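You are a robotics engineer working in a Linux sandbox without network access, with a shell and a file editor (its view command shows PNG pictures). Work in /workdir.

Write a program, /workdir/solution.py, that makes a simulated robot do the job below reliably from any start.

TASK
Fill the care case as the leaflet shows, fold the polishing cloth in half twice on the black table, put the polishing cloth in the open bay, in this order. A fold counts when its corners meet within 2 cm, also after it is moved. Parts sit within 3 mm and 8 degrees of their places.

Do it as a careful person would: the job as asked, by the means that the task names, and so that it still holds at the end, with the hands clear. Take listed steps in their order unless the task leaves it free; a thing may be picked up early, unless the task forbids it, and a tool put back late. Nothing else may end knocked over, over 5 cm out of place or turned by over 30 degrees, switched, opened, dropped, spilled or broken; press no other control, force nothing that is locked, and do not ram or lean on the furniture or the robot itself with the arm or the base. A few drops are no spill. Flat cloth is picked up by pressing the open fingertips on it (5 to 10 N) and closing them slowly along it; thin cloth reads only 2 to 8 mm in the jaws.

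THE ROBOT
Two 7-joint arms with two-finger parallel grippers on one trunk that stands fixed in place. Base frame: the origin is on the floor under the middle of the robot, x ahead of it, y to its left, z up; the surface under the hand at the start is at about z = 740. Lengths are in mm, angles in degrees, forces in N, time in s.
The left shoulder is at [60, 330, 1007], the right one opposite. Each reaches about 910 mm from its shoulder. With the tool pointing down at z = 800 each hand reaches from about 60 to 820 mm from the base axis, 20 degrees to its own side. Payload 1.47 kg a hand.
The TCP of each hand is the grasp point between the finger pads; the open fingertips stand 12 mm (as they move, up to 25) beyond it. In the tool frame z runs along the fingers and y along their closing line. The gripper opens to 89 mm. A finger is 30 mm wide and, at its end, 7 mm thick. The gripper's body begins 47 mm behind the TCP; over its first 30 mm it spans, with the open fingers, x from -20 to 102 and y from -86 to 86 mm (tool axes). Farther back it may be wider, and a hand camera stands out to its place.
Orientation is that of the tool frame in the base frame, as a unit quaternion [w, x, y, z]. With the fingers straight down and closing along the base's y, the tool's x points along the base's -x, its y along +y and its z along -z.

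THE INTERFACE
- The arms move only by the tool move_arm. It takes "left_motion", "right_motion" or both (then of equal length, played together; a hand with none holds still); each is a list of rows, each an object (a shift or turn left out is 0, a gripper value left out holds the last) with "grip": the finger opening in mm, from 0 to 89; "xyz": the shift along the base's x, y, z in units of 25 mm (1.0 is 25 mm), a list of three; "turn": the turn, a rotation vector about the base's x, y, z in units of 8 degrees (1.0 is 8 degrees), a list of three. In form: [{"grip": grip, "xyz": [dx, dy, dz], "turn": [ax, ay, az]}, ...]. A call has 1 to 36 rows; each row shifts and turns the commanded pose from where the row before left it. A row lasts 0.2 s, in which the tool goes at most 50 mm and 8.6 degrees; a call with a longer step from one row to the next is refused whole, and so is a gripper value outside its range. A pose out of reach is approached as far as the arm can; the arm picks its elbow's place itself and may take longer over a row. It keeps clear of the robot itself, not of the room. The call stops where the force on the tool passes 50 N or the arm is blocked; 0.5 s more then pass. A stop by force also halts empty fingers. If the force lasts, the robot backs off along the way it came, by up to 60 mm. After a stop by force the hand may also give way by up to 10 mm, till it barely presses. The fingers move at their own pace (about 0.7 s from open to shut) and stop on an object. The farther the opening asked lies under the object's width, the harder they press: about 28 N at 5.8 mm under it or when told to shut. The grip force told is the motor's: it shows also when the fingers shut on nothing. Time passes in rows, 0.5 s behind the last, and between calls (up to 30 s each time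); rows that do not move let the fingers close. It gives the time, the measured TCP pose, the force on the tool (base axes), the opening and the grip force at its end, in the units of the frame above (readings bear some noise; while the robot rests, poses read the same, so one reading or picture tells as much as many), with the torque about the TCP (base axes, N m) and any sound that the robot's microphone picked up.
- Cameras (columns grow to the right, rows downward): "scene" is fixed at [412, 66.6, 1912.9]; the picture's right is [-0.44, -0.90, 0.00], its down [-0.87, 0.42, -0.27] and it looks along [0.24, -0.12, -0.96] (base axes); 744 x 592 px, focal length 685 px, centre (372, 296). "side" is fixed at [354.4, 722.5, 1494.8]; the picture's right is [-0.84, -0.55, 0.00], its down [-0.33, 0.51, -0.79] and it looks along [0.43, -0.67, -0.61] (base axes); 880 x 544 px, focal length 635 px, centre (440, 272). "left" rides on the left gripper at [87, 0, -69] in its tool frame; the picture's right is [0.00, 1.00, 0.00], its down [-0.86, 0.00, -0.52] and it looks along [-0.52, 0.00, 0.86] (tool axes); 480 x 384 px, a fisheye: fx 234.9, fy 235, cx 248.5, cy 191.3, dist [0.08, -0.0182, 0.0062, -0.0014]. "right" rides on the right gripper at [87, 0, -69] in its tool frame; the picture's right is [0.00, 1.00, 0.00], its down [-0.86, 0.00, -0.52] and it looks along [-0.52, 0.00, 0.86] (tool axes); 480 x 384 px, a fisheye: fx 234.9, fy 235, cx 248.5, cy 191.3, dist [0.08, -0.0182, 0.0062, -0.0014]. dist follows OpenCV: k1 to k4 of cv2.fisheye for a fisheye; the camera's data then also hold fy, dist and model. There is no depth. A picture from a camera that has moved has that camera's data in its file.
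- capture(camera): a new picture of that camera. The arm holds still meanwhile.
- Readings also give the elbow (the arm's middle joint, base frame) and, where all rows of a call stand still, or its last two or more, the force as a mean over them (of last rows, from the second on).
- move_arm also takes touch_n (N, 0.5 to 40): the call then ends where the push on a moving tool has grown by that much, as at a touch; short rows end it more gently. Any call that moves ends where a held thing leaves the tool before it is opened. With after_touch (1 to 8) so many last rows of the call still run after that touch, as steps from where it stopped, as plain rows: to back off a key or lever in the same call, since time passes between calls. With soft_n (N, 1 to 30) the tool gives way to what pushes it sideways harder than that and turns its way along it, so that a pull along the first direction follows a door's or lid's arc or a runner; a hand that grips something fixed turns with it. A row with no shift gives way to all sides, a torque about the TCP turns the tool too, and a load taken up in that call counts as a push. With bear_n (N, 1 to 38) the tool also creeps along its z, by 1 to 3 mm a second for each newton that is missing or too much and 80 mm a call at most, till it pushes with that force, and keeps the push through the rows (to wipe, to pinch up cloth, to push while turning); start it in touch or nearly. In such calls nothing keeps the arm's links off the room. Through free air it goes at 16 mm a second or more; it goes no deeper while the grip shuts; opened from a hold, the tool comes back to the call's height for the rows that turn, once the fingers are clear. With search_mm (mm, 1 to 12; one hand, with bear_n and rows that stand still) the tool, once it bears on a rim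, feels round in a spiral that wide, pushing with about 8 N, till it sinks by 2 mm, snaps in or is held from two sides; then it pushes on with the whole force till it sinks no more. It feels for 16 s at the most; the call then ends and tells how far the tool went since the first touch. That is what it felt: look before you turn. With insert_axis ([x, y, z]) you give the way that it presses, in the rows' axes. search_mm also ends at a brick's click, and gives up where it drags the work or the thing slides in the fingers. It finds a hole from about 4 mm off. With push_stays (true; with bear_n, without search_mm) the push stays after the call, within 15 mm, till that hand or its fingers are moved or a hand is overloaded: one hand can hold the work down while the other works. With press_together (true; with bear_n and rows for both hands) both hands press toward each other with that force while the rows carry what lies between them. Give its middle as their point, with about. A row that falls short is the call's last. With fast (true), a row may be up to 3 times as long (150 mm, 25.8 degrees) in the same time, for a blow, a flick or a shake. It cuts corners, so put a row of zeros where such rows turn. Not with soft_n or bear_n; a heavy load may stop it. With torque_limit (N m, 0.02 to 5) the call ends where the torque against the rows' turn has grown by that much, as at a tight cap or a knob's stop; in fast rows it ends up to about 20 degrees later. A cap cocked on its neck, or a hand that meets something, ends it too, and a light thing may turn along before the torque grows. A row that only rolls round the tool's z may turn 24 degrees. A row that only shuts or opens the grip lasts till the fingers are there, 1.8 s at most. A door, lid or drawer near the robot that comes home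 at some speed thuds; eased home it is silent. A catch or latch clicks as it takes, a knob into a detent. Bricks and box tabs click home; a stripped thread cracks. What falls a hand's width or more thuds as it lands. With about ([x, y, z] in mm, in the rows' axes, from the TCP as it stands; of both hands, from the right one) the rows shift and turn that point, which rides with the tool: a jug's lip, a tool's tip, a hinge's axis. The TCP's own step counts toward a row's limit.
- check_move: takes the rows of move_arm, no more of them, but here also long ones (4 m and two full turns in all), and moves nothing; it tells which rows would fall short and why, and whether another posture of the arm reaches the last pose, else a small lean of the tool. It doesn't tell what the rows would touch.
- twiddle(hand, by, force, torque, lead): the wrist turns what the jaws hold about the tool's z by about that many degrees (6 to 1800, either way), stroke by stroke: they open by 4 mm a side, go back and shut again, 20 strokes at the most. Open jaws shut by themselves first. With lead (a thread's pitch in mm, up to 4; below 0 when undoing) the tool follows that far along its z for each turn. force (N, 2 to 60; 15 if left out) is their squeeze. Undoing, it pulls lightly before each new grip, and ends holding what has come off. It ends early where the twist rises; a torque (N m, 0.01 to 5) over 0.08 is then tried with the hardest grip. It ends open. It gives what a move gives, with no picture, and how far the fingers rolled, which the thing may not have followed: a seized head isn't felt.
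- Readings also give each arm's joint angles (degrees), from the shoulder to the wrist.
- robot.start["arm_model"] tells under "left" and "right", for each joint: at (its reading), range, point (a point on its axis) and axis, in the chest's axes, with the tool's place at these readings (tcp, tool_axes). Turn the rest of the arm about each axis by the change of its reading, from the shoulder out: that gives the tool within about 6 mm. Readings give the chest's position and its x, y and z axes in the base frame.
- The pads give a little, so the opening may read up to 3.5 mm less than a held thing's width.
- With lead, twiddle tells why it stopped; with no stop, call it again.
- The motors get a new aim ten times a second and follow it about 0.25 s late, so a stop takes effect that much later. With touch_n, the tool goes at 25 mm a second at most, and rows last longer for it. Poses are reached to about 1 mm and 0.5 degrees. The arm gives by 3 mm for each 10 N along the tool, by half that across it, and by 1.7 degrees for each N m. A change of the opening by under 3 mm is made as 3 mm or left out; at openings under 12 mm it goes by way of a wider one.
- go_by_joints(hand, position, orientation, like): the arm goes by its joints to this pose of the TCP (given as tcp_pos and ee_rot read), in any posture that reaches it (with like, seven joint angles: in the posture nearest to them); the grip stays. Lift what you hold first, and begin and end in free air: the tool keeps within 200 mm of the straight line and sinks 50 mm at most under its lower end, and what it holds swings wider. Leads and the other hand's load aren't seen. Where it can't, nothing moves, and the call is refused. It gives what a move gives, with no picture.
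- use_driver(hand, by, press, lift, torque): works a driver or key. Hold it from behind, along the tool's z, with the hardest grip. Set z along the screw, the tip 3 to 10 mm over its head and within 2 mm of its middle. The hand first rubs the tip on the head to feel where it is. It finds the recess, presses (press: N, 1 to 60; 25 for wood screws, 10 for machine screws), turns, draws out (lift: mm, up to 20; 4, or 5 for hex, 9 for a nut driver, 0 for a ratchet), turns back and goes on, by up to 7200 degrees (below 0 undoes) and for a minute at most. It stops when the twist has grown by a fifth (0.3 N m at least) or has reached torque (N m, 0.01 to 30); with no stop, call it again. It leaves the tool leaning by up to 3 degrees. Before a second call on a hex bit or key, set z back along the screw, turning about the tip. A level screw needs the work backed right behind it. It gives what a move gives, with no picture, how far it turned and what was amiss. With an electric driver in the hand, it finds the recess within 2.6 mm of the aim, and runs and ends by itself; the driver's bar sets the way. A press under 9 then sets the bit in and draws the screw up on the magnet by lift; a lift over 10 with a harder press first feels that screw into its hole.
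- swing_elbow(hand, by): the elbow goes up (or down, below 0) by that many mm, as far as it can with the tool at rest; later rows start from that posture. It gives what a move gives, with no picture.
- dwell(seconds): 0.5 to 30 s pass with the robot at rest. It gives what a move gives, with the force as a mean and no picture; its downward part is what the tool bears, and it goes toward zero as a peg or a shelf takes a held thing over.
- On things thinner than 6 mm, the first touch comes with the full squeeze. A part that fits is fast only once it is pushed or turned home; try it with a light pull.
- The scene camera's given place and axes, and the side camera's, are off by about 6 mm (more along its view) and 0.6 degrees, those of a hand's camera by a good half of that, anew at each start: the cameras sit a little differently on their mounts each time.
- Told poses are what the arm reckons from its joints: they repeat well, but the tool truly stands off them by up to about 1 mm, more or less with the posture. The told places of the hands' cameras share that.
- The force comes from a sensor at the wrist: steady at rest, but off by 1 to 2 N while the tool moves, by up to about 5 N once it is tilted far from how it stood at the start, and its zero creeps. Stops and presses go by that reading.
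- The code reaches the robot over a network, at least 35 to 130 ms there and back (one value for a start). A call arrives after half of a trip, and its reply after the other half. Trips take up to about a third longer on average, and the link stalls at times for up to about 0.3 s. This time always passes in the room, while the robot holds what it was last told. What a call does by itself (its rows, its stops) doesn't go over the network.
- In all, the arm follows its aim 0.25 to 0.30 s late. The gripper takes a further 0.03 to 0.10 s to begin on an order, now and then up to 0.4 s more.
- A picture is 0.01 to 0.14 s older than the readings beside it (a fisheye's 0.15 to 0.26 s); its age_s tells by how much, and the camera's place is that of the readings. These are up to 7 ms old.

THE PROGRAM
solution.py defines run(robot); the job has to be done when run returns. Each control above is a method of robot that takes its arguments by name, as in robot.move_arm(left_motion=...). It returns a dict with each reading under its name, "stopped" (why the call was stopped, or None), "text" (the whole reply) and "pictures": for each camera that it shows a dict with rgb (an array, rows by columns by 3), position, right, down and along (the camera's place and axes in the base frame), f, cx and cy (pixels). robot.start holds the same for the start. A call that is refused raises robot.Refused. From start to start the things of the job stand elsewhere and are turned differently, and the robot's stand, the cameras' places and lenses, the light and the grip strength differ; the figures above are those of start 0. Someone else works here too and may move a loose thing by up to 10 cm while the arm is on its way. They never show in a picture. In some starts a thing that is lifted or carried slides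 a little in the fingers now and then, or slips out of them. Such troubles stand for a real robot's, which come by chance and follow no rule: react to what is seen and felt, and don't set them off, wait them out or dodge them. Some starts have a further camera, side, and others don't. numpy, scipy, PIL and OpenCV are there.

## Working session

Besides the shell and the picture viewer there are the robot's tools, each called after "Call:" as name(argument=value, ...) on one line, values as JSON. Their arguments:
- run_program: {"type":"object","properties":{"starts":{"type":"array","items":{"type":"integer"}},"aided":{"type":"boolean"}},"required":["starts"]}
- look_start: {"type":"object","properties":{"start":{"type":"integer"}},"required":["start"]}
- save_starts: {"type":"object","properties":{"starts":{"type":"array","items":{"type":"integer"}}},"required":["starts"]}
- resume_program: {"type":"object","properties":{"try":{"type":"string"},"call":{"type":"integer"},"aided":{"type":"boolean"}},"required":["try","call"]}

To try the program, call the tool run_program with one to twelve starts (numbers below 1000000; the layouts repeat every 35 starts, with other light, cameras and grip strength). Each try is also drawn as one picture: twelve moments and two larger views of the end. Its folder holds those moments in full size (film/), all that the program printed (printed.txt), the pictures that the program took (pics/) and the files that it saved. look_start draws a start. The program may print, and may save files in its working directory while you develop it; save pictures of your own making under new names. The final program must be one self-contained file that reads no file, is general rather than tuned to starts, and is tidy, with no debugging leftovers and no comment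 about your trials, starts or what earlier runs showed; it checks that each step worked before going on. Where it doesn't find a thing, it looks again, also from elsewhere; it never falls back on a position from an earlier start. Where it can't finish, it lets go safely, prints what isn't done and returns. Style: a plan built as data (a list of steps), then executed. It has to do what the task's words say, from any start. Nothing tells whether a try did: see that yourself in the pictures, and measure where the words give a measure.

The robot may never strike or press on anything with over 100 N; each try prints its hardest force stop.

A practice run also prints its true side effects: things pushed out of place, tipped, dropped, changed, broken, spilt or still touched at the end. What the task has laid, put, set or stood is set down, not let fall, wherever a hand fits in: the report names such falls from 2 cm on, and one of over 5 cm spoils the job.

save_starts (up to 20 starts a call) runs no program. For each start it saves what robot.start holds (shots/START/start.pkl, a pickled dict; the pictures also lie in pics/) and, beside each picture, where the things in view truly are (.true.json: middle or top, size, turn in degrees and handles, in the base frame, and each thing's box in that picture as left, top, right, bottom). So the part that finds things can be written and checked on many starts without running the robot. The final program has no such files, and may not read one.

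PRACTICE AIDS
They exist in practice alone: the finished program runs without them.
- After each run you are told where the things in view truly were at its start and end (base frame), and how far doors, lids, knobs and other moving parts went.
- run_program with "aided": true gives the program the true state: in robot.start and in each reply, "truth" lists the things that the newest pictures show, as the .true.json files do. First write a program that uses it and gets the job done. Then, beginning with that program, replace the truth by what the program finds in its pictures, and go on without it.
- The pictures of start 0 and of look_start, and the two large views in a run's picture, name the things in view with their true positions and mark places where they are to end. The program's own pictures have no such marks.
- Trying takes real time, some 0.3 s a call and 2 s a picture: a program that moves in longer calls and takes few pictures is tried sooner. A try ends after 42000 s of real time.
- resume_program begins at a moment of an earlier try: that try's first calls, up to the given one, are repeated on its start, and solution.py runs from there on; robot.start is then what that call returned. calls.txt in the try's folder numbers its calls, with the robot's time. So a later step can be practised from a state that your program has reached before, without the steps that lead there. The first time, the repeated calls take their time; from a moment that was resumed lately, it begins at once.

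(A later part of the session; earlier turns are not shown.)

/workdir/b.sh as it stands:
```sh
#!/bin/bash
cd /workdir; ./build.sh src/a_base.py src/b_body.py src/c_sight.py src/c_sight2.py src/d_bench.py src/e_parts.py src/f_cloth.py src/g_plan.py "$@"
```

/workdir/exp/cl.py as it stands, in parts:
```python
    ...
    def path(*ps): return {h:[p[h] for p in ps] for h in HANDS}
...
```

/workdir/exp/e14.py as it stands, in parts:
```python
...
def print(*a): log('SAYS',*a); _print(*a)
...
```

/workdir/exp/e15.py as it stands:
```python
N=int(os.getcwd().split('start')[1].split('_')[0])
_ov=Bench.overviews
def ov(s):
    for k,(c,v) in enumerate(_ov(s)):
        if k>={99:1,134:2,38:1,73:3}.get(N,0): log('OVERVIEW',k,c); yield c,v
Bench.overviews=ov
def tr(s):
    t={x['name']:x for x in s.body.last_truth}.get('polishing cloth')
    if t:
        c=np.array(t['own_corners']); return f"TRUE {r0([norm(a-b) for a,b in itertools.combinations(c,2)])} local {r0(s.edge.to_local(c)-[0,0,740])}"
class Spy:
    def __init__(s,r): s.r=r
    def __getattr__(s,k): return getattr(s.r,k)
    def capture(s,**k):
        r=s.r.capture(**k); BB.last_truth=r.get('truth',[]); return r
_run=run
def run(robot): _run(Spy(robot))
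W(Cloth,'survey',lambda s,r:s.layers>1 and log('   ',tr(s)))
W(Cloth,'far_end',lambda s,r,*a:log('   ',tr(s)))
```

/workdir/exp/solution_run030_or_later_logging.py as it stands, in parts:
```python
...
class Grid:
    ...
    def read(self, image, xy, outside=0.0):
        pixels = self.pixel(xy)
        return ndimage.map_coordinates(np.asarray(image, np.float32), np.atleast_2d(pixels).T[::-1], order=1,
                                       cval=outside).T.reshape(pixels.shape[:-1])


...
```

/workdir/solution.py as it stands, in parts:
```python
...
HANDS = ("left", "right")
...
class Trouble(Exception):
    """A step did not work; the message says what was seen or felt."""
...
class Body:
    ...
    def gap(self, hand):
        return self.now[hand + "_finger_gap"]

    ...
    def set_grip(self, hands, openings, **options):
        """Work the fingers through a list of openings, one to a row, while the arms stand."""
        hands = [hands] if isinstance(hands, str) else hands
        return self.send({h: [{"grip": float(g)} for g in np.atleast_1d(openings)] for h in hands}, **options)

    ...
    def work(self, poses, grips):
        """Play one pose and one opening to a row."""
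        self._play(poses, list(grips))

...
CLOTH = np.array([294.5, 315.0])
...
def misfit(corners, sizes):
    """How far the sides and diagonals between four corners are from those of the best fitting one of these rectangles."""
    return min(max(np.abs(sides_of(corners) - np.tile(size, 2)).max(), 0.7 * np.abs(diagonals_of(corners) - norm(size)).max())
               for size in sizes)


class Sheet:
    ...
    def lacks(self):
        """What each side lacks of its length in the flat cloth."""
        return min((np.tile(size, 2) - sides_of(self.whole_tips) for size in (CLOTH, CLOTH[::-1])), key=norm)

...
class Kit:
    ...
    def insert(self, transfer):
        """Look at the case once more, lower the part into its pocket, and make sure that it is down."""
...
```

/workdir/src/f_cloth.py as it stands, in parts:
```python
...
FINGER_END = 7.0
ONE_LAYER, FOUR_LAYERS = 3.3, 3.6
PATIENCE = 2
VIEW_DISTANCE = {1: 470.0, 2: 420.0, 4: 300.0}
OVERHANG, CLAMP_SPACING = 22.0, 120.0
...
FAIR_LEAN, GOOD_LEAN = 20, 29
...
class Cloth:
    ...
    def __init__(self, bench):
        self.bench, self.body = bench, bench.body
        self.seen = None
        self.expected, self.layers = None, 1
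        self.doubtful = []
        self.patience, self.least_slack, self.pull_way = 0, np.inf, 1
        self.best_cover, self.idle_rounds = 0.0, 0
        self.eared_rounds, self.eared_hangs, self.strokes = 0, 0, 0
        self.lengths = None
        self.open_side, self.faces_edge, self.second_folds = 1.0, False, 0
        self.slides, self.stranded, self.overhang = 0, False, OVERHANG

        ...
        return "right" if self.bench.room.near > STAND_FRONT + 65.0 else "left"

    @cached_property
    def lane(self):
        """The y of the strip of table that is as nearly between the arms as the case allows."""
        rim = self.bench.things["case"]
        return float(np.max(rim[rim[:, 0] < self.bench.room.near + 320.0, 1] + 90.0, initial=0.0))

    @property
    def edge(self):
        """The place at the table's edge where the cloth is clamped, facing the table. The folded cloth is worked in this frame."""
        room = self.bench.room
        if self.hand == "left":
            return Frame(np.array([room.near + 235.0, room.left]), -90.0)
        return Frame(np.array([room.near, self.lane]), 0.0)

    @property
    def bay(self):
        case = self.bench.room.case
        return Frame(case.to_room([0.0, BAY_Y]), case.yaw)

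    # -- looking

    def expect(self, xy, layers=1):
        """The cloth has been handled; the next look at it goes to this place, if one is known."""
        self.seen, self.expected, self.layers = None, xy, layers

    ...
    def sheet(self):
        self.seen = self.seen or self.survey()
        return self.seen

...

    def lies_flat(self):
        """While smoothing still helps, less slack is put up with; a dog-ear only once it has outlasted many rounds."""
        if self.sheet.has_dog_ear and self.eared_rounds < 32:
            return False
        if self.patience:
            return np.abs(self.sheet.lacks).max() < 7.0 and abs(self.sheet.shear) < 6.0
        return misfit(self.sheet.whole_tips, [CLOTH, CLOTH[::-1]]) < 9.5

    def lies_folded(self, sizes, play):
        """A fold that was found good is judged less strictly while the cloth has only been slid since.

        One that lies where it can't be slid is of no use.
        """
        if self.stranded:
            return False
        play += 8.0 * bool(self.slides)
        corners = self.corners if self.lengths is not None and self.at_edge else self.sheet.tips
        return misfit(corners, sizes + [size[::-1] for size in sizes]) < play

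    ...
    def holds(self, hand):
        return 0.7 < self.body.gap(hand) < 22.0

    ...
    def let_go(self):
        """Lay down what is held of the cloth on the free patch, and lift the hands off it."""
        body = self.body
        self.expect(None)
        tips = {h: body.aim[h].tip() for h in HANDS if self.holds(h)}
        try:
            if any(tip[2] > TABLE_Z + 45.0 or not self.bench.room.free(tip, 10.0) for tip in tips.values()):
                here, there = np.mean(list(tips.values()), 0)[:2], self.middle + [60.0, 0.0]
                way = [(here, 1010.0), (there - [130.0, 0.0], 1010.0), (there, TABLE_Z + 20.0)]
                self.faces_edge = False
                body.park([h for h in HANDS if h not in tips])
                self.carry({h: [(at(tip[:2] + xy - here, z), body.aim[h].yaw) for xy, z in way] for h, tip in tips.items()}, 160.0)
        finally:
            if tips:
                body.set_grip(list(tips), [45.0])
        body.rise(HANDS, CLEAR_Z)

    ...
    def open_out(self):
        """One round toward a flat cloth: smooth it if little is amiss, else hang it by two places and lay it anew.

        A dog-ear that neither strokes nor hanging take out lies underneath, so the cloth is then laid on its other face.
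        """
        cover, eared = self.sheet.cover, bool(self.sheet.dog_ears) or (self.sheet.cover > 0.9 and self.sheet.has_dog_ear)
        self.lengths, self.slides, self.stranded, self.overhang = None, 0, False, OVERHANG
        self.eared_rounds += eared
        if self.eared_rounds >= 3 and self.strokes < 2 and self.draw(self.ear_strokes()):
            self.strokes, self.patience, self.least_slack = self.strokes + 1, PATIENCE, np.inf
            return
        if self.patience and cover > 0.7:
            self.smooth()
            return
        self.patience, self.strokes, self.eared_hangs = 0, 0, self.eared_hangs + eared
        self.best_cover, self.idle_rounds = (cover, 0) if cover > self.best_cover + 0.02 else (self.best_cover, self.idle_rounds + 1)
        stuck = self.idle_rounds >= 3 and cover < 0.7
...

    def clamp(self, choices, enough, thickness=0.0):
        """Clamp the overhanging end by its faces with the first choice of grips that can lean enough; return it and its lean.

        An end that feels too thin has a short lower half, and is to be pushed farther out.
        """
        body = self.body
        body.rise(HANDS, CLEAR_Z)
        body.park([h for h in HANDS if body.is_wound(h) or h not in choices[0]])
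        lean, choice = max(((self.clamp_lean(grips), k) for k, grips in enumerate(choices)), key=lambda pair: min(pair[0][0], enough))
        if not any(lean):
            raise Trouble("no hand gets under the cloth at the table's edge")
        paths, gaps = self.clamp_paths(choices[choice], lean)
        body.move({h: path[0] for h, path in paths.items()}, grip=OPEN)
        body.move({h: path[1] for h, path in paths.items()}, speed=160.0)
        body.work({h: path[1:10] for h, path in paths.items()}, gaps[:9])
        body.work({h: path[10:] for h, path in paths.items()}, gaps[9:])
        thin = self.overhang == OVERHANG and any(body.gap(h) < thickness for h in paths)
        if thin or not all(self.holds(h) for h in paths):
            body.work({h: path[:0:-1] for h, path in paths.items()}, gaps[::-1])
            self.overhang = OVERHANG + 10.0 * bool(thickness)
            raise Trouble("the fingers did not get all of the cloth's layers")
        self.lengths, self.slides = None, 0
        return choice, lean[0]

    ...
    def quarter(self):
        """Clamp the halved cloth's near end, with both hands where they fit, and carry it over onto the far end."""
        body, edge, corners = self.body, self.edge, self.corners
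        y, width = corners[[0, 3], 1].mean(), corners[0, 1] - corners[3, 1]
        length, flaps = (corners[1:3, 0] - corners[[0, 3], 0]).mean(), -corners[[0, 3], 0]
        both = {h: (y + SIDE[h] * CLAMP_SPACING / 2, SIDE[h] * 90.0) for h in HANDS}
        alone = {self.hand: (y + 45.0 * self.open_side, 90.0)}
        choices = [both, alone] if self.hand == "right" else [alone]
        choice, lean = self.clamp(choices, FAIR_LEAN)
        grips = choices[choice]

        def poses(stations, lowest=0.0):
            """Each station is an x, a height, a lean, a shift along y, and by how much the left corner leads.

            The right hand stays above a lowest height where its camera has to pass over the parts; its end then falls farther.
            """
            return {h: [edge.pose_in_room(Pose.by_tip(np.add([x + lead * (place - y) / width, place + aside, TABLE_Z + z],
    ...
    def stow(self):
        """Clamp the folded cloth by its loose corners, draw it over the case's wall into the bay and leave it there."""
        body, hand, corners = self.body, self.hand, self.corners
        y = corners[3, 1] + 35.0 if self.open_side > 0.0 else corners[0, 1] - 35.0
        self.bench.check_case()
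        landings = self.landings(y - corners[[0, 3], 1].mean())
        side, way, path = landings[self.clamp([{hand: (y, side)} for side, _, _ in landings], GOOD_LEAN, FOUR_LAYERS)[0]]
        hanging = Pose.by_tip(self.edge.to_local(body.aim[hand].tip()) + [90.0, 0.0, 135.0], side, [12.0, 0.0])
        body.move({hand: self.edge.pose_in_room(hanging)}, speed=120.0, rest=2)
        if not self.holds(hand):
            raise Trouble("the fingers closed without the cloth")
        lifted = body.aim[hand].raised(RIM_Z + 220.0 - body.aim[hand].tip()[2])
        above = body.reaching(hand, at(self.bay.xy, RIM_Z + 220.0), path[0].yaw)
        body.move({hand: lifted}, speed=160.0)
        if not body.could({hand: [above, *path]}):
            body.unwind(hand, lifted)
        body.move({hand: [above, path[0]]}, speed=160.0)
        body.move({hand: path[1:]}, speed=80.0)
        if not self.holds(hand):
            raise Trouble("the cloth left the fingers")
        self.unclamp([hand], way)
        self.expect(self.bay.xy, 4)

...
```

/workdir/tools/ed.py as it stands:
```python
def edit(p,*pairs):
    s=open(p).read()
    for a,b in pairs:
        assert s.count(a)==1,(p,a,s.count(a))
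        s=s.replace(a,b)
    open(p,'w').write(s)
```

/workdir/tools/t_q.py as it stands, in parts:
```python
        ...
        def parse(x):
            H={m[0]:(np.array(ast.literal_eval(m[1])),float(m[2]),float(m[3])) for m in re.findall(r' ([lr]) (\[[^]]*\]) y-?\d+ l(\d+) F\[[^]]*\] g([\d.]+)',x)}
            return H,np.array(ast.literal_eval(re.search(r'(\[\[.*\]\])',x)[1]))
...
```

```bash
cd /workdir; for f in src/*.py; do cp exp/old13_$(basename $f) $f; done; ./b.sh; cmp solution.py exp/clean_036.py && echo reverted
python - <<'E'
import sys; sys.path.insert(0,'tools')
from ed import edit
edit('src/f_cloth.py',
('''ONE_LAYER, FOUR_LAYERS = 3.3, 3.6
''','''ONE_LAYER, CLAMPED_LAYERS = 3.3, {2: (0.0, 5.5), 4: (3.6, np.inf)}
'''),
('''        self.best_cover, self.idle_rounds = 0.0, 0
        self.eared_rounds''','''        self.rounds, self.best_cover, self.idle_rounds = 0, 0.0, 0
        self.eared_rounds'''),
('''    def lies_flat(self):
        """While smoothing still helps, less slack is put up with; a dog-ear only once it has outlasted many rounds."""
''','''    @property
    def leniency(self):
        """How much length a kink may take up once it has outlasted many rounds of spreading."""
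        return np.clip(1.5 * (self.rounds - 20), 0.0, 20.0)

    def lies_flat(self):
        """While smoothing still helps, less slack is put up with; a dog-ear only once it has outlasted many rounds.

        A kink does more harm in the hems that are to meet than in the sides that are to be doubled.
        """
'''),
('''        return misfit(self.sheet.whole_tips, [CLOTH, CLOTH[::-1]]) < 9.5
''','''        return (misfit(self.sheet.whole_tips, [CLOTH, CLOTH[::-1]]) < 9.5 + self.leniency
                and self.sheet.lacks[1::2].max() < 9.5 + self.leniency / 2)
'''),
('''        play += 8.0 * bool(self.slides)
''','''        play += 8.0 * bool(self.slides) + self.leniency / 3
'''),
('''        """Lay down what is held of the cloth on the free patch, and lift the hands off it."""
''','''        """Lay down what is held of the cloth on the free patch, and lift the hands off it.

        Jaws that read empty are opened too, since they may have caught a hem.
        """
'''),
('''            if tips:
                body.set_grip(list(tips), [45.0])
''','''            if shut := [h for h in HANDS if body.gap(h) < 22.0]:
                body.set_grip(shut, [45.0])
'''),
('''        self.eared_rounds += eared
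''','''        self.rounds, self.eared_rounds = self.rounds + 1, self.eared_rounds + eared
'''),
('''    def clamp(self, choices, enough, thickness=0.0):
''','''    def clamp(self, choices, enough, layers):
'''),
('''        An end that feels too thin has a short lower half, and is to be pushed farther out.
''','''        An end that feels too thin has a short lower half, and is to be pushed farther out. One that feels too thick
        has drooped and bunched up in the jaws, and is to stand out less far.
'''),
('''        thin = self.overhang == OVERHANG and any(body.gap(h) < thickness for h in paths)
        if thin or not all(self.holds(h) for h in paths):
            body.work({h: path[:0:-1] for h, path in paths.items()}, gaps[::-1])
            self.overhang = OVERHANG + 10.0 * bool(thickness)
            raise Trouble("the fingers did not get all of the cloth's layers")
        self.lengths, self.slides = None, 0
''','''        felt, (thinnest, thickest) = [body.gap(h) for h in paths], CLAMPED_LAYERS[layers]
        change = 10.0 * (min(felt) < thinnest) - 5.0 * (max(felt) > thickest)
        if (change and self.overhang == OVERHANG) or not all(self.holds(h) for h in paths):
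            body.work({h: path[:0:-1] for h, path in paths.items()}, gaps[::-1])
            self.overhang = OVERHANG + change
            raise Trouble("the cloth's end does not lie flat in the jaws")
        self.lengths, self.slides, self.overhang = None, 0, OVERHANG
'''),
('self.clamp(choices, FAIR_LEAN)','self.clamp(choices, FAIR_LEAN, 2)'),
('GOOD_LEAN, FOUR_LAYERS)','GOOD_LEAN, 4)'))
E
grep -n "FOUR_LAYERS" src/*.py
cat > exp/e18.py <<'E'
# experiment: layout 3 with the first overhang 3 mm larger on odd starts; wall-time cap
def biased(name):
    f=getattr(Cloth,name)
    def g(s,layers):
        b=3.0*(N%35==3 and N%2==1 and layers==2 and s.overhang==OVERHANG)
        s.overhang+=b
        try: return f(s,layers)
        finally: s.overhang-=b
    g.__name__=name; setattr(Cloth,name,g)
biased('overhangs'); biased('slide_to_edge')
class Cap(BaseException): pass
_att2=attempt
def attempt(action,name,*rem):
    if time.time()-T0>4000: raise Cap()
    return _att2(action,name,*rem)
_run3=run
def run(robot):
    try: _run3(robot)
    except Cap: print('CAP')
E
./b.sh exp/e14.py exp/e15.py exp/e18.py; timeout 500 python tools/dry.py 8 3 2>&1 | tail -4
```

```text
reverted
All done.
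8 ['LANDINGS [(90.0, -180, 109, [19, 7]), (-90.0, -180, -71, [19, 7])]', 'SAYS All done.'] {'close@quarter': 1, 'close@unclamp': 1, 'close@park': 1}
All done.
3 ['LANDINGS [(90.0, 180, 88, [20, -1]), (-90.0, 180, -92, [20, -1])]', 'SAYS All done.'] {'left roll@park': 175, 'left stretch@clamp': 194, 'left stretch@quarter': 192, 'close@quarter': 1, 'close@unclamp': 1, 'close@park': 1}
```

```bash
cd /workdir; python - <<'E'
import sys; sys.path.insert(0,'tools')
from ed import edit
edit('src/f_cloth.py',('body.set_grip(shut, [45.0])','body.set_grip(shut, [45.0 if tips else 22.0])'))
E
./b.sh exp/e14.py exp/e15.py exp/e18.py; python -c "import ast;ast.parse(open('/workdir/solution.py').read())"; python -c "print([n%35 for n in (633,668,703,738,773,808,843,913,983,1053,295,330)])"
```

```text
[3, 3, 3, 3, 3, 3, 3, 3, 3, 3, 15, 15]
```

Call:
run_program(starts=[633,668,703,738,773,808,843,913,983,563,295,330], aided=true)

```text
start 633: the program ran to its end; ended at 401 s after 215 calls; force stops 0; side effects: none; picture: runs/038_start633/film.png
truly, at the start (base frame, mm): care case middle [523.0, -184.0, 760.0], turned -2.0 degrees; groove wash bottle middle [438.0, 592.0, 789.0], turned -61.0 degrees; stylus drops vial middle [383.0, 299.0, 770.0], turned -146.0 degrees; bubble level middle [541.0, 310.0, 756.0], turned -108.0 degrees; singles adapter middle [752.0, 386.0, 759.0], turned 17.0 degrees; tip putty pot middle [669.0, 584.0, 760.0], turned -111.0 degrees; groove brush middle [492.0, 412.0, 759.0], turned 31.0 degrees; polishing cloth middle [500.0, 155.0, 756.0], its own corners [[479.0, 266.0, 741.0], [499.0, 169.0, 741.0], [604.0, 48.0, 741.0], [392.0, 105.0, 741.0]], 30% lying open; black table top [650.0, 80.0, 740.0], turned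 -90.0 degrees; open bay top [521.0, -244.0, 748.0], turned -2.0 degrees; care kit leaflet middle [801.0, 107.0, 873.0], turned -101.0 degrees
truly, at the end (base frame, mm): care case middle [523.0, -184.0, 760.0], turned -2.0 degrees; groove wash bottle middle [462.0, 350.0, 757.0], turned 76.0 degrees; stylus drops vial middle [383.0, 299.0, 770.0], turned -146.0 degrees; bubble level middle [541.0, 310.0, 756.0], turned -108.0 degrees; singles adapter middle [752.0, 386.0, 759.0], turned 17.0 degrees; tip putty pot middle [669.0, 584.0, 760.0], turned -111.0 degrees; groove brush middle [492.0, 412.0, 759.0], turned 31.0 degrees; polishing cloth middle [500.0, 155.0, 756.0], its own corners [[479.0, 266.0, 741.0], [499.0, 169.0, 741.0], [604.0, 48.0, 741.0], [392.0, 105.0, 741.0]], 30% lying open; black table top [650.0, 80.0, 740.0], turned -90.0 degrees; open bay top [521.0, -244.0, 748.0], turned -2.0 degrees
seat the wash bottle: stopped in row 9 (left hand): the held thing left the tool; the commanded pose is now the measured one
seat the wash bottle: no hand gets at the wash bottle where it is
seat the wash bottle: no hand gets at the wash bottle where it is
seat the wash bottle: no hand gets at the wash bottle where it is
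seat the wash bottle: no hand gets at the wash bottle where it is
seat the wash bottle: no hand gets at the wash bottle where it is
seat the wash bottle: no hand gets at the wash bottle where it is
seat the wash bottle: no hand gets at the wash bottle where it is
seat the wash bottle: no hand gets at the wash bottle where it is
seat the wash bottle: no hand gets at the wash bottle where it is
seat the wash bottle: no hand gets at the wash bottle where it is
seat the wash bottle: no hand gets at the wash bottle where it is
seat the wash bottle: no hand gets at the wash bottle where it is
seat the wash bottle: no hand gets at the wash bottle where it is
seat the wash bottle: no hand gets at the wash bottle where it is
seat the wash bottle: no hand gets at the wash bottle where it is
seat the wash bottle: no hand gets at the wash bottle where it is
seat the wash bottle: no hand gets at the wash bottle where it is
seat the wash bottle: no hand gets at the wash bottle where it is
seat the wash bottle: no hand gets at the wash bottle where it is
Not done: seat the wash bottle; seat the drops vial; seat the bubble level; seat the singles adapter; seat the putty pot; seat the groove brush; spread the cloth; fold the cloth; slide the halved cloth to the edge; fold the cloth again; slide the folded cloth to the edge; put the cloth in the bay; draw the cloth off the bay's walls

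start 668: the program ran to its end; ended at 1408 s after 854 calls; force stops 0; side effects: care cloth is still touched; picture: runs/038_start668/film.png
truly, at the start (base frame, mm): care case middle [523.0, -183.0, 760.0], turned -2.0 degrees; groove wash bottle middle [438.0, 592.0, 789.0], turned -61.0 degrees; stylus drops vial middle [383.0, 299.0, 770.0], turned -146.0 degrees; bubble level middle [541.0, 310.0, 756.0], turned -108.0 degrees; singles adapter middle [751.0, 386.0, 759.0], turned 17.0 degrees; tip putty pot middle [669.0, 585.0, 760.0], turned -111.0 degrees; groove brush middle [492.0, 412.0, 759.0], turned 31.0 degrees; polishing cloth middle [500.0, 155.0, 756.0], its own corners [[479.0, 266.0, 741.0], [499.0, 169.0, 741.0], [604.0, 48.0, 741.0], [392.0, 105.0, 741.0]], 30% lying open; black table top [650.0, 80.0, 740.0], turned -90.0 degrees; open bay top [521.0, -244.0, 748.0], turned -2.0 degrees
truly, at the end (base frame, mm): care case middle [523.0, -183.0, 760.0], turned -2.0 degrees; groove wash bottle middle [458.0, -50.0, 797.0], turned -124.0 degrees; stylus drops vial middle [445.0, -114.0, 778.0], turned 62.0 degrees; bubble level middle [527.0, -52.0, 764.0], turned -52.0 degrees; singles adapter middle [598.0, -56.0, 767.0], turned -105.0 degrees; tip putty pot middle [604.0, -119.0, 768.0], turned 128.0 degrees; groove brush middle [526.0, -117.0, 767.0], turned -2.0 degrees; polishing cloth middle [412.0, 73.0, 742.0], its own corners [[270.0, -15.0, 743.0], [565.0, 13.0, 745.0], [567.0, 16.0, 745.0], [272.0, -14.0, 739.0]], 51% lying open; black table top [650.0, 80.0, 740.0], turned -90.0 degrees; open bay top [521.0, -244.0, 748.0], turned -2.0 degrees
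short of its aim
spread the cloth: an arm fell short of its aim
letting go: an arm fell short of its aim
letting go: an arm fell short of its aim
spread the cloth: an arm fell short of its aim
letting go: an arm fell short of its aim
letting go: an arm fell short of its aim
spread the cloth: an arm fell short of its aim
letting go: an arm fell short of its aim
letting go: an arm fell short of its aim
spread the cloth: an arm fell short of its aim
letting go: an arm fell short of its aim
letting go: an arm fell short of its aim
spread the cloth: an arm fell short of its aim
letting go: an arm fell short of its aim
letting go: an arm fell short of its aim
spread the cloth: an arm fell short of its aim
letting go: an arm fell short of its aim
letting go: an arm fell short of its aim
spread the cloth: an arm fell short of its aim
letting go: an arm fell short of its aim
letting go: an arm fell short of its aim
spread the cloth: an arm fell short of its aim
letting go: an arm fell short of its aim
letting go: an arm fell short of its aim
spread the cloth: an arm fell short of its aim
letting go: an arm fell short of its aim
letting go: an arm fell short of its aim
spread the cloth: an arm fell short of its aim
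letting go: an arm fell short of its aim
letting go: an arm fell short of its aim
spread the cloth: an arm fell short of its aim
letting go: an arm fell short of its aim
letting go: an arm fell short of its aim
spread the cloth: an arm fell short of its aim
letting go: an arm fell short of its aim
letting go: an arm fell short of its aim
spread the cloth: an arm fell short of its aim
letting go: an arm fell short of its aim
letting go: an arm fell short of its aim
spread the cloth: an arm fell short of its aim
letting go: an arm fell short of its aim
letting go: an arm fell short of its aim
spread the cloth: an arm fell short of its aim
letting go: an arm fell short of its aim
letting go: an arm fell short of its aim
spread the cloth: an arm fell short of its aim
letting go: an arm fell short of its aim
letting go: an arm fell short of its aim
spread the cloth: an arm fell short of its aim
letting go: an arm fell short of its aim
letting go: an arm fell short of its aim
take the hands away: an arm fell short of its aim
letting go: an arm fell short of its aim
Not done: spread the cloth; fold the cloth; slide the halved cloth to the edge; fold the cloth again; slide the folded cloth to the edge; put the cloth in the bay; draw the cloth off the bay's walls

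start 703: the program ran to its end; ended at 830 s after 430 calls; force stops 0; side effects: none; picture: runs/038_start703/film.png
truly, at the start (base frame, mm): care case middle [523.0, -183.0, 760.0], turned -2.0 degrees; groove wash bottle middle [438.0, 592.0, 789.0], turned -61.0 degrees; stylus drops vial middle [383.0, 299.0, 770.0], turned -146.0 degrees; bubble level middle [541.0, 310.0, 756.0], turned -108.0 degrees; singles adapter middle [751.0, 386.0, 759.0], turned 17.0 degrees; tip putty pot middle [669.0, 585.0, 760.0], turned -111.0 degrees; groove brush middle [492.0, 412.0, 759.0], turned 31.0 degrees; polishing cloth middle [500.0, 155.0, 756.0], its own corners [[479.0, 266.0, 741.0], [499.0, 169.0, 741.0], [604.0, 48.0, 741.0], [392.0, 105.0, 741.0]], 30% lying open; black table top [650.0, 80.0, 740.0], turned -90.0 degrees; open bay top [521.0, -244.0, 748.0], turned -2.0 degrees
truly, at the end (base frame, mm): care case middle [523.0, -183.0, 760.0], turned -2.0 degrees; groove wash bottle middle [458.0, -51.0, 797.0], turned -125.0 degrees; stylus drops vial middle [445.0, -114.0, 778.0], turned -105.0 degrees; bubble level middle [527.0, -54.0, 764.0], turned -66.0 degrees; singles adapter middle [598.0, -56.0, 767.0], turned -89.0 degrees; tip putty pot middle [604.0, -120.0, 768.0], turned 131.0 degrees; groove brush middle [526.0, -117.0, 767.0], turned -2.0 degrees; polishing cloth middle [528.0, -238.0, 753.0], its own corners [[461.0, -166.0, 751.0], [450.0, -163.0, 755.0], [457.0, -171.0, 766.0], [464.0, -168.0, 749.0]], 27% lying open; black table top [650.0, 80.0, 740.0], turned -90.0 degrees; open bay top [521.0, -244.0, 748.0], turned -2.0 degrees
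fold the cloth again: the cloth's end does not lie flat in the jaws
All done.

start 738: the program ran to its end; ended at 772 s after 401 calls; force stops 0; side effects: none; picture: runs/038_start738/film.png
truly, at the start (base frame, mm): care case middle [523.0, -184.0, 760.0], turned -2.0 degrees; groove wash bottle middle [438.0, 592.0, 789.0], turned -61.0 degrees; stylus drops vial middle [383.0, 299.0, 770.0], turned -146.0 degrees; bubble level middle [541.0, 310.0, 756.0], turned -108.0 degrees; singles adapter middle [752.0, 386.0, 759.0], turned 17.0 degrees; tip putty pot middle [669.0, 584.0, 760.0], turned -111.0 degrees; groove brush middle [492.0, 412.0, 759.0], turned 31.0 degrees; polishing cloth middle [500.0, 155.0, 756.0], its own corners [[479.0, 266.0, 741.0], [499.0, 169.0, 741.0], [604.0, 48.0, 741.0], [392.0, 105.0, 741.0]], 30% lying open; black table top [650.0, 80.0, 740.0], turned -90.0 degrees; open bay top [521.0, -244.0, 748.0], turned -2.0 degrees
truly, at the end (base frame, mm): care case middle [523.0, -184.0, 760.0], turned -2.0 degrees; groove wash bottle middle [457.0, -51.0, 797.0], turned -124.0 degrees; stylus drops vial middle [445.0, -115.0, 778.0], turned -104.0 degrees; bubble level middle [527.0, -53.0, 764.0], turned -66.0 degrees; singles adapter middle [598.0, -55.0, 767.0], turned -104.0 degrees; tip putty pot middle [604.0, -121.0, 768.0], turned 129.0 degrees; groove brush middle [526.0, -117.0, 767.0], turned -2.0 degrees; polishing cloth middle [531.0, -235.0, 752.0], its own corners [[462.0, -165.0, 751.0], [447.0, -168.0, 755.0], [460.0, -166.0, 758.0], [464.0, -167.0, 749.0]], 27% lying open; black table top [650.0, 80.0, 740.0], turned -90.0 degrees; open bay top [521.0, -244.0, 748.0], turned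 -2.0 degrees
All done.

start 773: the program ran to its end; ended at 1467 s after 713 calls; force stops 0; side effects: none; picture: runs/038_start773/film.png
truly, at the start (base frame, mm): care case middle [523.0, -183.0, 760.0], turned -2.0 degrees; groove wash bottle middle [438.0, 592.0, 789.0], turned -61.0 degrees; stylus drops vial middle [383.0, 299.0, 770.0], turned -146.0 degrees; bubble level middle [541.0, 310.0, 756.0], turned -108.0 degrees; singles adapter middle [751.0, 386.0, 759.0], turned 17.0 degrees; tip putty pot middle [669.0, 585.0, 760.0], turned -111.0 degrees; groove brush middle [492.0, 412.0, 759.0], turned 31.0 degrees; polishing cloth middle [500.0, 155.0, 756.0], its own corners [[479.0, 266.0, 741.0], [499.0, 169.0, 741.0], [604.0, 48.0, 741.0], [392.0, 105.0, 741.0]], 30% lying open; black table top [650.0, 80.0, 740.0], turned -90.0 degrees; open bay top [521.0, -244.0, 748.0], turned -2.0 degrees
truly, at the end (base frame, mm): care case middle [523.0, -183.0, 760.0], turned -2.0 degrees; groove wash bottle middle [458.0, -50.0, 797.0], turned -124.0 degrees; stylus drops vial middle [445.0, -115.0, 778.0], turned -109.0 degrees; bubble level middle [528.0, -54.0, 764.0], turned -65.0 degrees; singles adapter middle [598.0, -55.0, 767.0], turned 3.0 degrees; tip putty pot middle [603.0, -119.0, 768.0], turned 130.0 degrees; groove brush middle [526.0, -117.0, 767.0], turned -2.0 degrees; polishing cloth middle [525.0, -253.0, 759.0], its own corners [[450.0, -313.0, 754.0], [468.0, -309.0, 766.0], [446.0, -317.0, 758.0], [449.0, -315.0, 756.0]], 24% lying open; black table top [650.0, 80.0, 740.0], turned -90.0 degrees; open bay top [521.0, -244.0, 748.0], turned -2.0 degrees
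seat the singles adapter: stopped in row 4 (right hand): the held thing left the tool; the commanded pose is now the measured one
fold the cloth again: the cloth's end does not lie flat in the jaws
All done.

start 808: the program ran to its end; ended at 901 s after 453 calls; force stops 0; side effects: none; picture: runs/038_start808/film.png
truly, at the start (base frame, mm): care case middle [523.0, -184.0, 760.0], turned -2.0 degrees; groove wash bottle middle [438.0, 592.0, 789.0], turned -61.0 degrees; stylus drops vial middle [383.0, 299.0, 770.0], turned -146.0 degrees; bubble level middle [541.0, 310.0, 756.0], turned -108.0 degrees; singles adapter middle [752.0, 386.0, 759.0], turned 17.0 degrees; tip putty pot middle [669.0, 584.0, 760.0], turned -111.0 degrees; groove brush middle [492.0, 412.0, 759.0], turned 31.0 degrees; polishing cloth middle [500.0, 155.0, 756.0], its own corners [[479.0, 266.0, 741.0], [499.0, 169.0, 741.0], [604.0, 48.0, 741.0], [392.0, 105.0, 741.0]], 30% lying open; black table top [650.0, 80.0, 740.0], turned -90.0 degrees; open bay top [521.0, -244.0, 748.0], turned -2.0 degrees; care kit leaflet middle [801.0, 107.0, 873.0], turned -101.0 degrees
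truly, at the end (base frame, mm): care case middle [523.0, -183.0, 760.0], turned -2.0 degrees; groove wash bottle middle [458.0, -51.0, 797.0], turned -125.0 degrees; stylus drops vial middle [445.0, -115.0, 778.0], turned -104.0 degrees; bubble level middle [527.0, -53.0, 764.0], turned -66.0 degrees; singles adapter middle [597.0, -55.0, 767.0], turned 3.0 degrees; tip putty pot middle [604.0, -120.0, 768.0], turned -121.0 degrees; groove brush middle [526.0, -117.0, 767.0], turned -2.0 degrees; polishing cloth middle [529.0, -233.0, 754.0], its own corners [[451.0, -166.0, 755.0], [449.0, -175.0, 760.0], [454.0, -174.0, 762.0], [454.0, -167.0, 752.0]], 25% lying open; black table top [650.0, 80.0, 740.0], turned -90.0 degrees; open bay top [521.0, -244.0, 748.0], turned -2.0 degrees
seat the singles adapter: stopped in row 7 (left hand): the held thing left the tool; the commanded pose is now the measured one
seat the putty pot: stopped in row 13 (left hand): the held thing left the tool; the commanded pose is now the measured one
All done.

start 843: the program ran to its end; ended at 945 s after 497 calls; force stops 0; side effects: none; picture: runs/038_start843/film.png
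truly, at the start (base frame, mm): care case middle [523.0, -184.0, 760.0], turned -2.0 degrees; groove wash bottle middle [438.0, 592.0, 789.0], turned -61.0 degrees; stylus drops vial middle [383.0, 299.0, 770.0], turned -146.0 degrees; bubble level middle [541.0, 310.0, 756.0], turned -108.0 degrees; singles adapter middle [752.0, 386.0, 759.0], turned 17.0 degrees; tip putty pot middle [669.0, 584.0, 760.0], turned -111.0 degrees; groove brush middle [492.0, 412.0, 759.0], turned 31.0 degrees; polishing cloth middle [500.0, 155.0, 756.0], its own corners [[479.0, 266.0, 741.0], [499.0, 169.0, 741.0], [604.0, 48.0, 741.0], [392.0, 105.0, 741.0]], 30% lying open; black table top [650.0, 80.0, 740.0], turned -90.0 degrees; open bay top [521.0, -244.0, 748.0], turned -2.0 degrees; care kit leaflet middle [801.0, 107.0, 873.0], turned -101.0 degrees
truly, at the end (base frame, mm): care case middle [523.0, -184.0, 760.0], turned -2.0 degrees; groove wash bottle middle [457.0, -52.0, 797.0], turned -123.0 degrees; stylus drops vial middle [445.0, -115.0, 778.0], turned -106.0 degrees; bubble level middle [527.0, -54.0, 764.0], turned -66.0 degrees; singles adapter middle [598.0, -55.0, 767.0], turned 44.0 degrees; tip putty pot middle [603.0, -120.0, 768.0], turned 173.0 degrees; groove brush middle [525.0, -117.0, 767.0], turned -2.0 degrees; polishing cloth middle [530.0, -233.0, 755.0], its own corners [[455.0, -168.0, 751.0], [453.0, -164.0, 755.0], [458.0, -170.0, 764.0], [460.0, -168.0, 749.0]], 25% lying open; black table top [650.0, 80.0, 740.0], turned -90.0 degrees; open bay top [521.0, -244.0, 748.0], turned -2.0 degrees
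fold the cloth again: the cloth's end does not lie flat in the jaws
All done.

start 913: the program ran to its end; ended at 2154 s after 1043 calls; force stops 0; side effects: none; picture: runs/038_start913/film.png
truly, at the start (base frame, mm): care case middle [523.0, -184.0, 760.0], turned -2.0 degrees; groove wash bottle middle [438.0, 592.0, 789.0], turned -61.0 degrees; stylus drops vial middle [383.0, 299.0, 770.0], turned -146.0 degrees; bubble level middle [541.0, 310.0, 756.0], turned -108.0 degrees; singles adapter middle [752.0, 386.0, 759.0], turned 17.0 degrees; tip putty pot middle [669.0, 584.0, 760.0], turned -111.0 degrees; groove brush middle [492.0, 412.0, 759.0], turned 31.0 degrees; polishing cloth middle [500.0, 155.0, 756.0], its own corners [[479.0, 266.0, 741.0], [499.0, 169.0, 741.0], [604.0, 48.0, 741.0], [392.0, 105.0, 741.0]], 30% lying open; black table top [650.0, 80.0, 740.0], turned -90.0 degrees; open bay top [521.0, -244.0, 748.0], turned -2.0 degrees; care kit leaflet middle [801.0, 107.0, 873.0], turned -101.0 degrees
truly, at the end (base frame, mm): care case middle [523.0, -183.0, 760.0], turned -2.0 degrees; groove wash bottle middle [458.0, -51.0, 797.0], turned -122.0 degrees; stylus drops vial middle [445.0, -115.0, 778.0], turned -102.0 degrees; bubble level middle [527.0, -53.0, 764.0], turned -66.0 degrees; singles adapter middle [598.0, -55.0, 767.0], turned -106.0 degrees; tip putty pot middle [603.0, -120.0, 768.0], turned 151.0 degrees; groove brush middle [526.0, -118.0, 767.0], turned -2.0 degrees; polishing cloth middle [404.0, 235.0, 749.0], its own corners [[317.0, 378.0, 748.0], [316.0, 351.0, 750.0], [534.0, 173.0, 757.0], [324.0, 76.0, 746.0]], 49% lying open; black table top [650.0, 80.0, 740.0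], turned -90.0 degrees; open bay top [521.0, -244.0, 748.0], turned -2.0 degrees; care kit leaflet middle [801.0, 107.0, 873.0], turned -101.0 degrees
seat the singles adapter: stopped in row 9 (left hand): the held thing left the tool; the commanded pose is now the measured one
seat the groove brush: stopped in row 4 (left hand): the held thing left the tool; the commanded pose is now the measured one
seat the groove brush: stopped in row 5 (left hand): the held thing left the tool; the commanded pose is now the measured one
fold the cloth again: the cloth's end does not lie flat in the jaws
fold the cloth again: the cloth's end does not lie flat in the jaws
fold the cloth again: an arm fell short of its aim
CAP

start 983: the program ran to its end; ended at 850 s after 445 calls; force stops 0; side effects: none; picture: runs/038_start983/film.png
truly, at the start (base frame, mm): care case middle [523.0, -183.0, 760.0], turned -2.0 degrees; groove wash bottle middle [438.0, 592.0, 789.0], turned -61.0 degrees; stylus drops vial middle [383.0, 299.0, 770.0], turned -146.0 degrees; bubble level middle [541.0, 310.0, 756.0], turned -108.0 degrees; singles adapter middle [751.0, 386.0, 759.0], turned 17.0 degrees; tip putty pot middle [669.0, 585.0, 760.0], turned -111.0 degrees; groove brush middle [492.0, 412.0, 759.0], turned 31.0 degrees; polishing cloth middle [500.0, 155.0, 756.0], its own corners [[479.0, 266.0, 741.0], [499.0, 169.0, 741.0], [604.0, 48.0, 741.0], [392.0, 105.0, 741.0]], 30% lying open; black table top [650.0, 80.0, 740.0], turned -90.0 degrees; open bay top [521.0, -244.0, 748.0], turned -2.0 degrees
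truly, at the end (base frame, mm): care case middle [523.0, -184.0, 760.0], turned -2.0 degrees; groove wash bottle middle [458.0, -51.0, 797.0], turned -124.0 degrees; stylus drops vial middle [445.0, -115.0, 778.0], turned -105.0 degrees; bubble level middle [527.0, -53.0, 764.0], turned -67.0 degrees; singles adapter middle [598.0, -56.0, 767.0], turned -90.0 degrees; tip putty pot middle [604.0, -120.0, 768.0], turned 129.0 degrees; groove brush middle [526.0, -117.0, 767.0], turned -2.0 degrees; polishing cloth middle [534.0, -233.0, 756.0], its own corners [[465.0, -167.0, 750.0], [450.0, -165.0, 759.0], [456.0, -164.0, 762.0], [468.0, -170.0, 749.0]], 26% lying open; black table top [650.0, 80.0, 740.0], turned -90.0 degrees; open bay top [521.0, -245.0, 748.0], turned -2.0 degrees
fold the cloth again: the cloth's end does not lie flat in the jaws
All done.

start 563: the program ran to its end; ended at 2084 s after 966 calls; force stops 0; side effects: none; picture: runs/038_start563/film.png
truly, at the start (base frame, mm): care case middle [523.0, -183.0, 760.0], turned -2.0 degrees; groove wash bottle middle [438.0, 592.0, 789.0], turned -61.0 degrees; stylus drops vial middle [383.0, 299.0, 770.0], turned -146.0 degrees; bubble level middle [541.0, 310.0, 756.0], turned -108.0 degrees; singles adapter middle [751.0, 386.0, 759.0], turned 17.0 degrees; tip putty pot middle [669.0, 585.0, 760.0], turned -111.0 degrees; groove brush middle [492.0, 412.0, 759.0], turned 31.0 degrees; polishing cloth middle [500.0, 155.0, 756.0], its own corners [[479.0, 266.0, 741.0], [499.0, 169.0, 741.0], [604.0, 48.0, 741.0], [392.0, 105.0, 741.0]], 30% lying open; black table top [650.0, 80.0, 740.0], turned -90.0 degrees; open bay top [521.0, -244.0, 748.0], turned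 -2.0 degrees
truly, at the end (base frame, mm): care case middle [523.0, -183.0, 760.0], turned -2.0 degrees; groove wash bottle middle [457.0, -52.0, 797.0], turned -125.0 degrees; stylus drops vial middle [445.0, -115.0, 778.0], turned -107.0 degrees; bubble level middle [527.0, -53.0, 764.0], turned -66.0 degrees; singles adapter middle [598.0, -56.0, 767.0], turned -4.0 degrees; tip putty pot middle [604.0, -119.0, 768.0], turned 138.0 degrees; groove brush middle [526.0, -117.0, 767.0], turned -2.0 degrees; polishing cloth middle [528.0, -237.0, 753.0], its own corners [[450.0, -178.0, 758.0], [448.0, -179.0, 756.0], [447.0, -171.0, 757.0], [448.0, -171.0, 749.0]], 26% lying open; black table top [650.0, 80.0, 740.0], turned -90.0 degrees; open bay top [521.0, -244.0, 748.0], turned -2.0 degrees
seat the putty pot: stopped in row 7 (right hand): the held thing left the tool; the commanded pose is now the measured one
fold the cloth again: the cloth's end does not lie flat in the jaws
spread the cloth: a corner left the fingers
fold the cloth again: the cloth's end does not lie flat in the jaws
spread the cloth: stopped in row 4 (left hand): the held thing left the tool; the commanded pose is now the measured one
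All done.

start 295: the program ran to its end; ended at 825 s after 418 calls; force stops 0; side effects: none; picture: runs/038_start295/film.png
truly, at the start (base frame, mm): care case middle [739.0, -316.0, 760.0], turned -87.0 degrees; groove wash bottle middle [690.0, 411.0, 789.0], turned 18.0 degrees; stylus drops vial middle [532.0, 200.0, 770.0], turned 94.0 degrees; bubble level middle [558.0, 418.0, 756.0], turned 110.0 degrees; singles adapter middle [745.0, 150.0, 759.0], turned -117.0 degrees; tip putty pot middle [522.0, 308.0, 760.0], turned -44.0 degrees; groove brush middle [567.0, 500.0, 759.0], turned 43.0 degrees; polishing cloth middle [635.0, 50.0, 761.0], its own corners [[639.0, 188.0, 742.0], [644.0, 49.0, 741.0], [735.0, -5.0, 741.0], [544.0, 51.0, 741.0]], 22% lying open; black table top [800.0, -20.0, 740.0], turned -90.0 degrees; open bay top [678.0, -320.0, 748.0], turned -87.0 degrees
truly, at the end (base frame, mm): care case middle [739.0, -316.0, 760.0], turned -86.0 degrees; groove wash bottle middle [864.0, -237.0, 797.0], turned -53.0 degrees; stylus drops vial middle [801.0, -232.0, 778.0], turned 61.0 degrees; bubble level middle [870.0, -307.0, 764.0], turned 27.0 degrees; singles adapter middle [874.0, -378.0, 767.0], turned -165.0 degrees; tip putty pot middle [811.0, -389.0, 768.0], turned -108.0 degrees; groove brush middle [806.0, -311.0, 767.0], turned 94.0 degrees; polishing cloth middle [668.0, -327.0, 754.0], its own corners [[602.0, -248.0, 752.0], [605.0, -250.0, 759.0], [608.0, -249.0, 749.0], [604.0, -248.0, 750.0]], 25% lying open; black table top [800.0, -20.0, 740.0], turned -90.0 degrees; open bay top [678.0, -320.0, 748.0], turned -86.0 degrees
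seat the putty pot: the fingers closed without the putty pot
All done.

start 330: the program ran to its end; ended at 894 s after 464 calls; force stops 0; side effects: none; picture: runs/038_start330/film.png
truly, at the start (base frame, mm): care case middle [739.0, -316.0, 760.0], turned -87.0 degrees; groove wash bottle middle [690.0, 411.0, 789.0], turned 18.0 degrees; stylus drops vial middle [532.0, 200.0, 770.0], turned 94.0 degrees; bubble level middle [558.0, 418.0, 756.0], turned 110.0 degrees; singles adapter middle [745.0, 150.0, 759.0], turned -117.0 degrees; tip putty pot middle [522.0, 308.0, 760.0], turned -44.0 degrees; groove brush middle [567.0, 500.0, 759.0], turned 43.0 degrees; polishing cloth middle [635.0, 50.0, 761.0], its own corners [[639.0, 188.0, 742.0], [644.0, 49.0, 741.0], [735.0, -5.0, 741.0], [544.0, 51.0, 741.0]], 22% lying open; black table top [800.0, -20.0, 740.0], turned -90.0 degrees; open bay top [678.0, -320.0, 748.0], turned -87.0 degrees
truly, at the end (base frame, mm): care case middle [740.0, -316.0, 760.0], turned -87.0 degrees; groove wash bottle middle [866.0, -238.0, 797.0], turned -40.0 degrees; stylus drops vial middle [801.0, -232.0, 778.0], turned 82.0 degrees; bubble level middle [870.0, -309.0, 764.0], turned 75.0 degrees; singles adapter middle [874.0, -378.0, 767.0], turned -179.0 degrees; tip putty pot middle [809.0, -390.0, 768.0], turned -100.0 degrees; groove brush middle [805.0, -312.0, 767.0], turned 93.0 degrees; polishing cloth middle [687.0, -324.0, 752.0], its own corners [[752.0, -244.0, 752.0], [750.0, -244.0, 749.0], [744.0, -241.0, 753.0], [743.0, -241.0, 752.0]], 26% lying open; black table top [800.0, -20.0, 740.0], turned -90.0 degrees; open bay top [679.0, -320.0, 748.0], turned -87.0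 degrees
All done.
```

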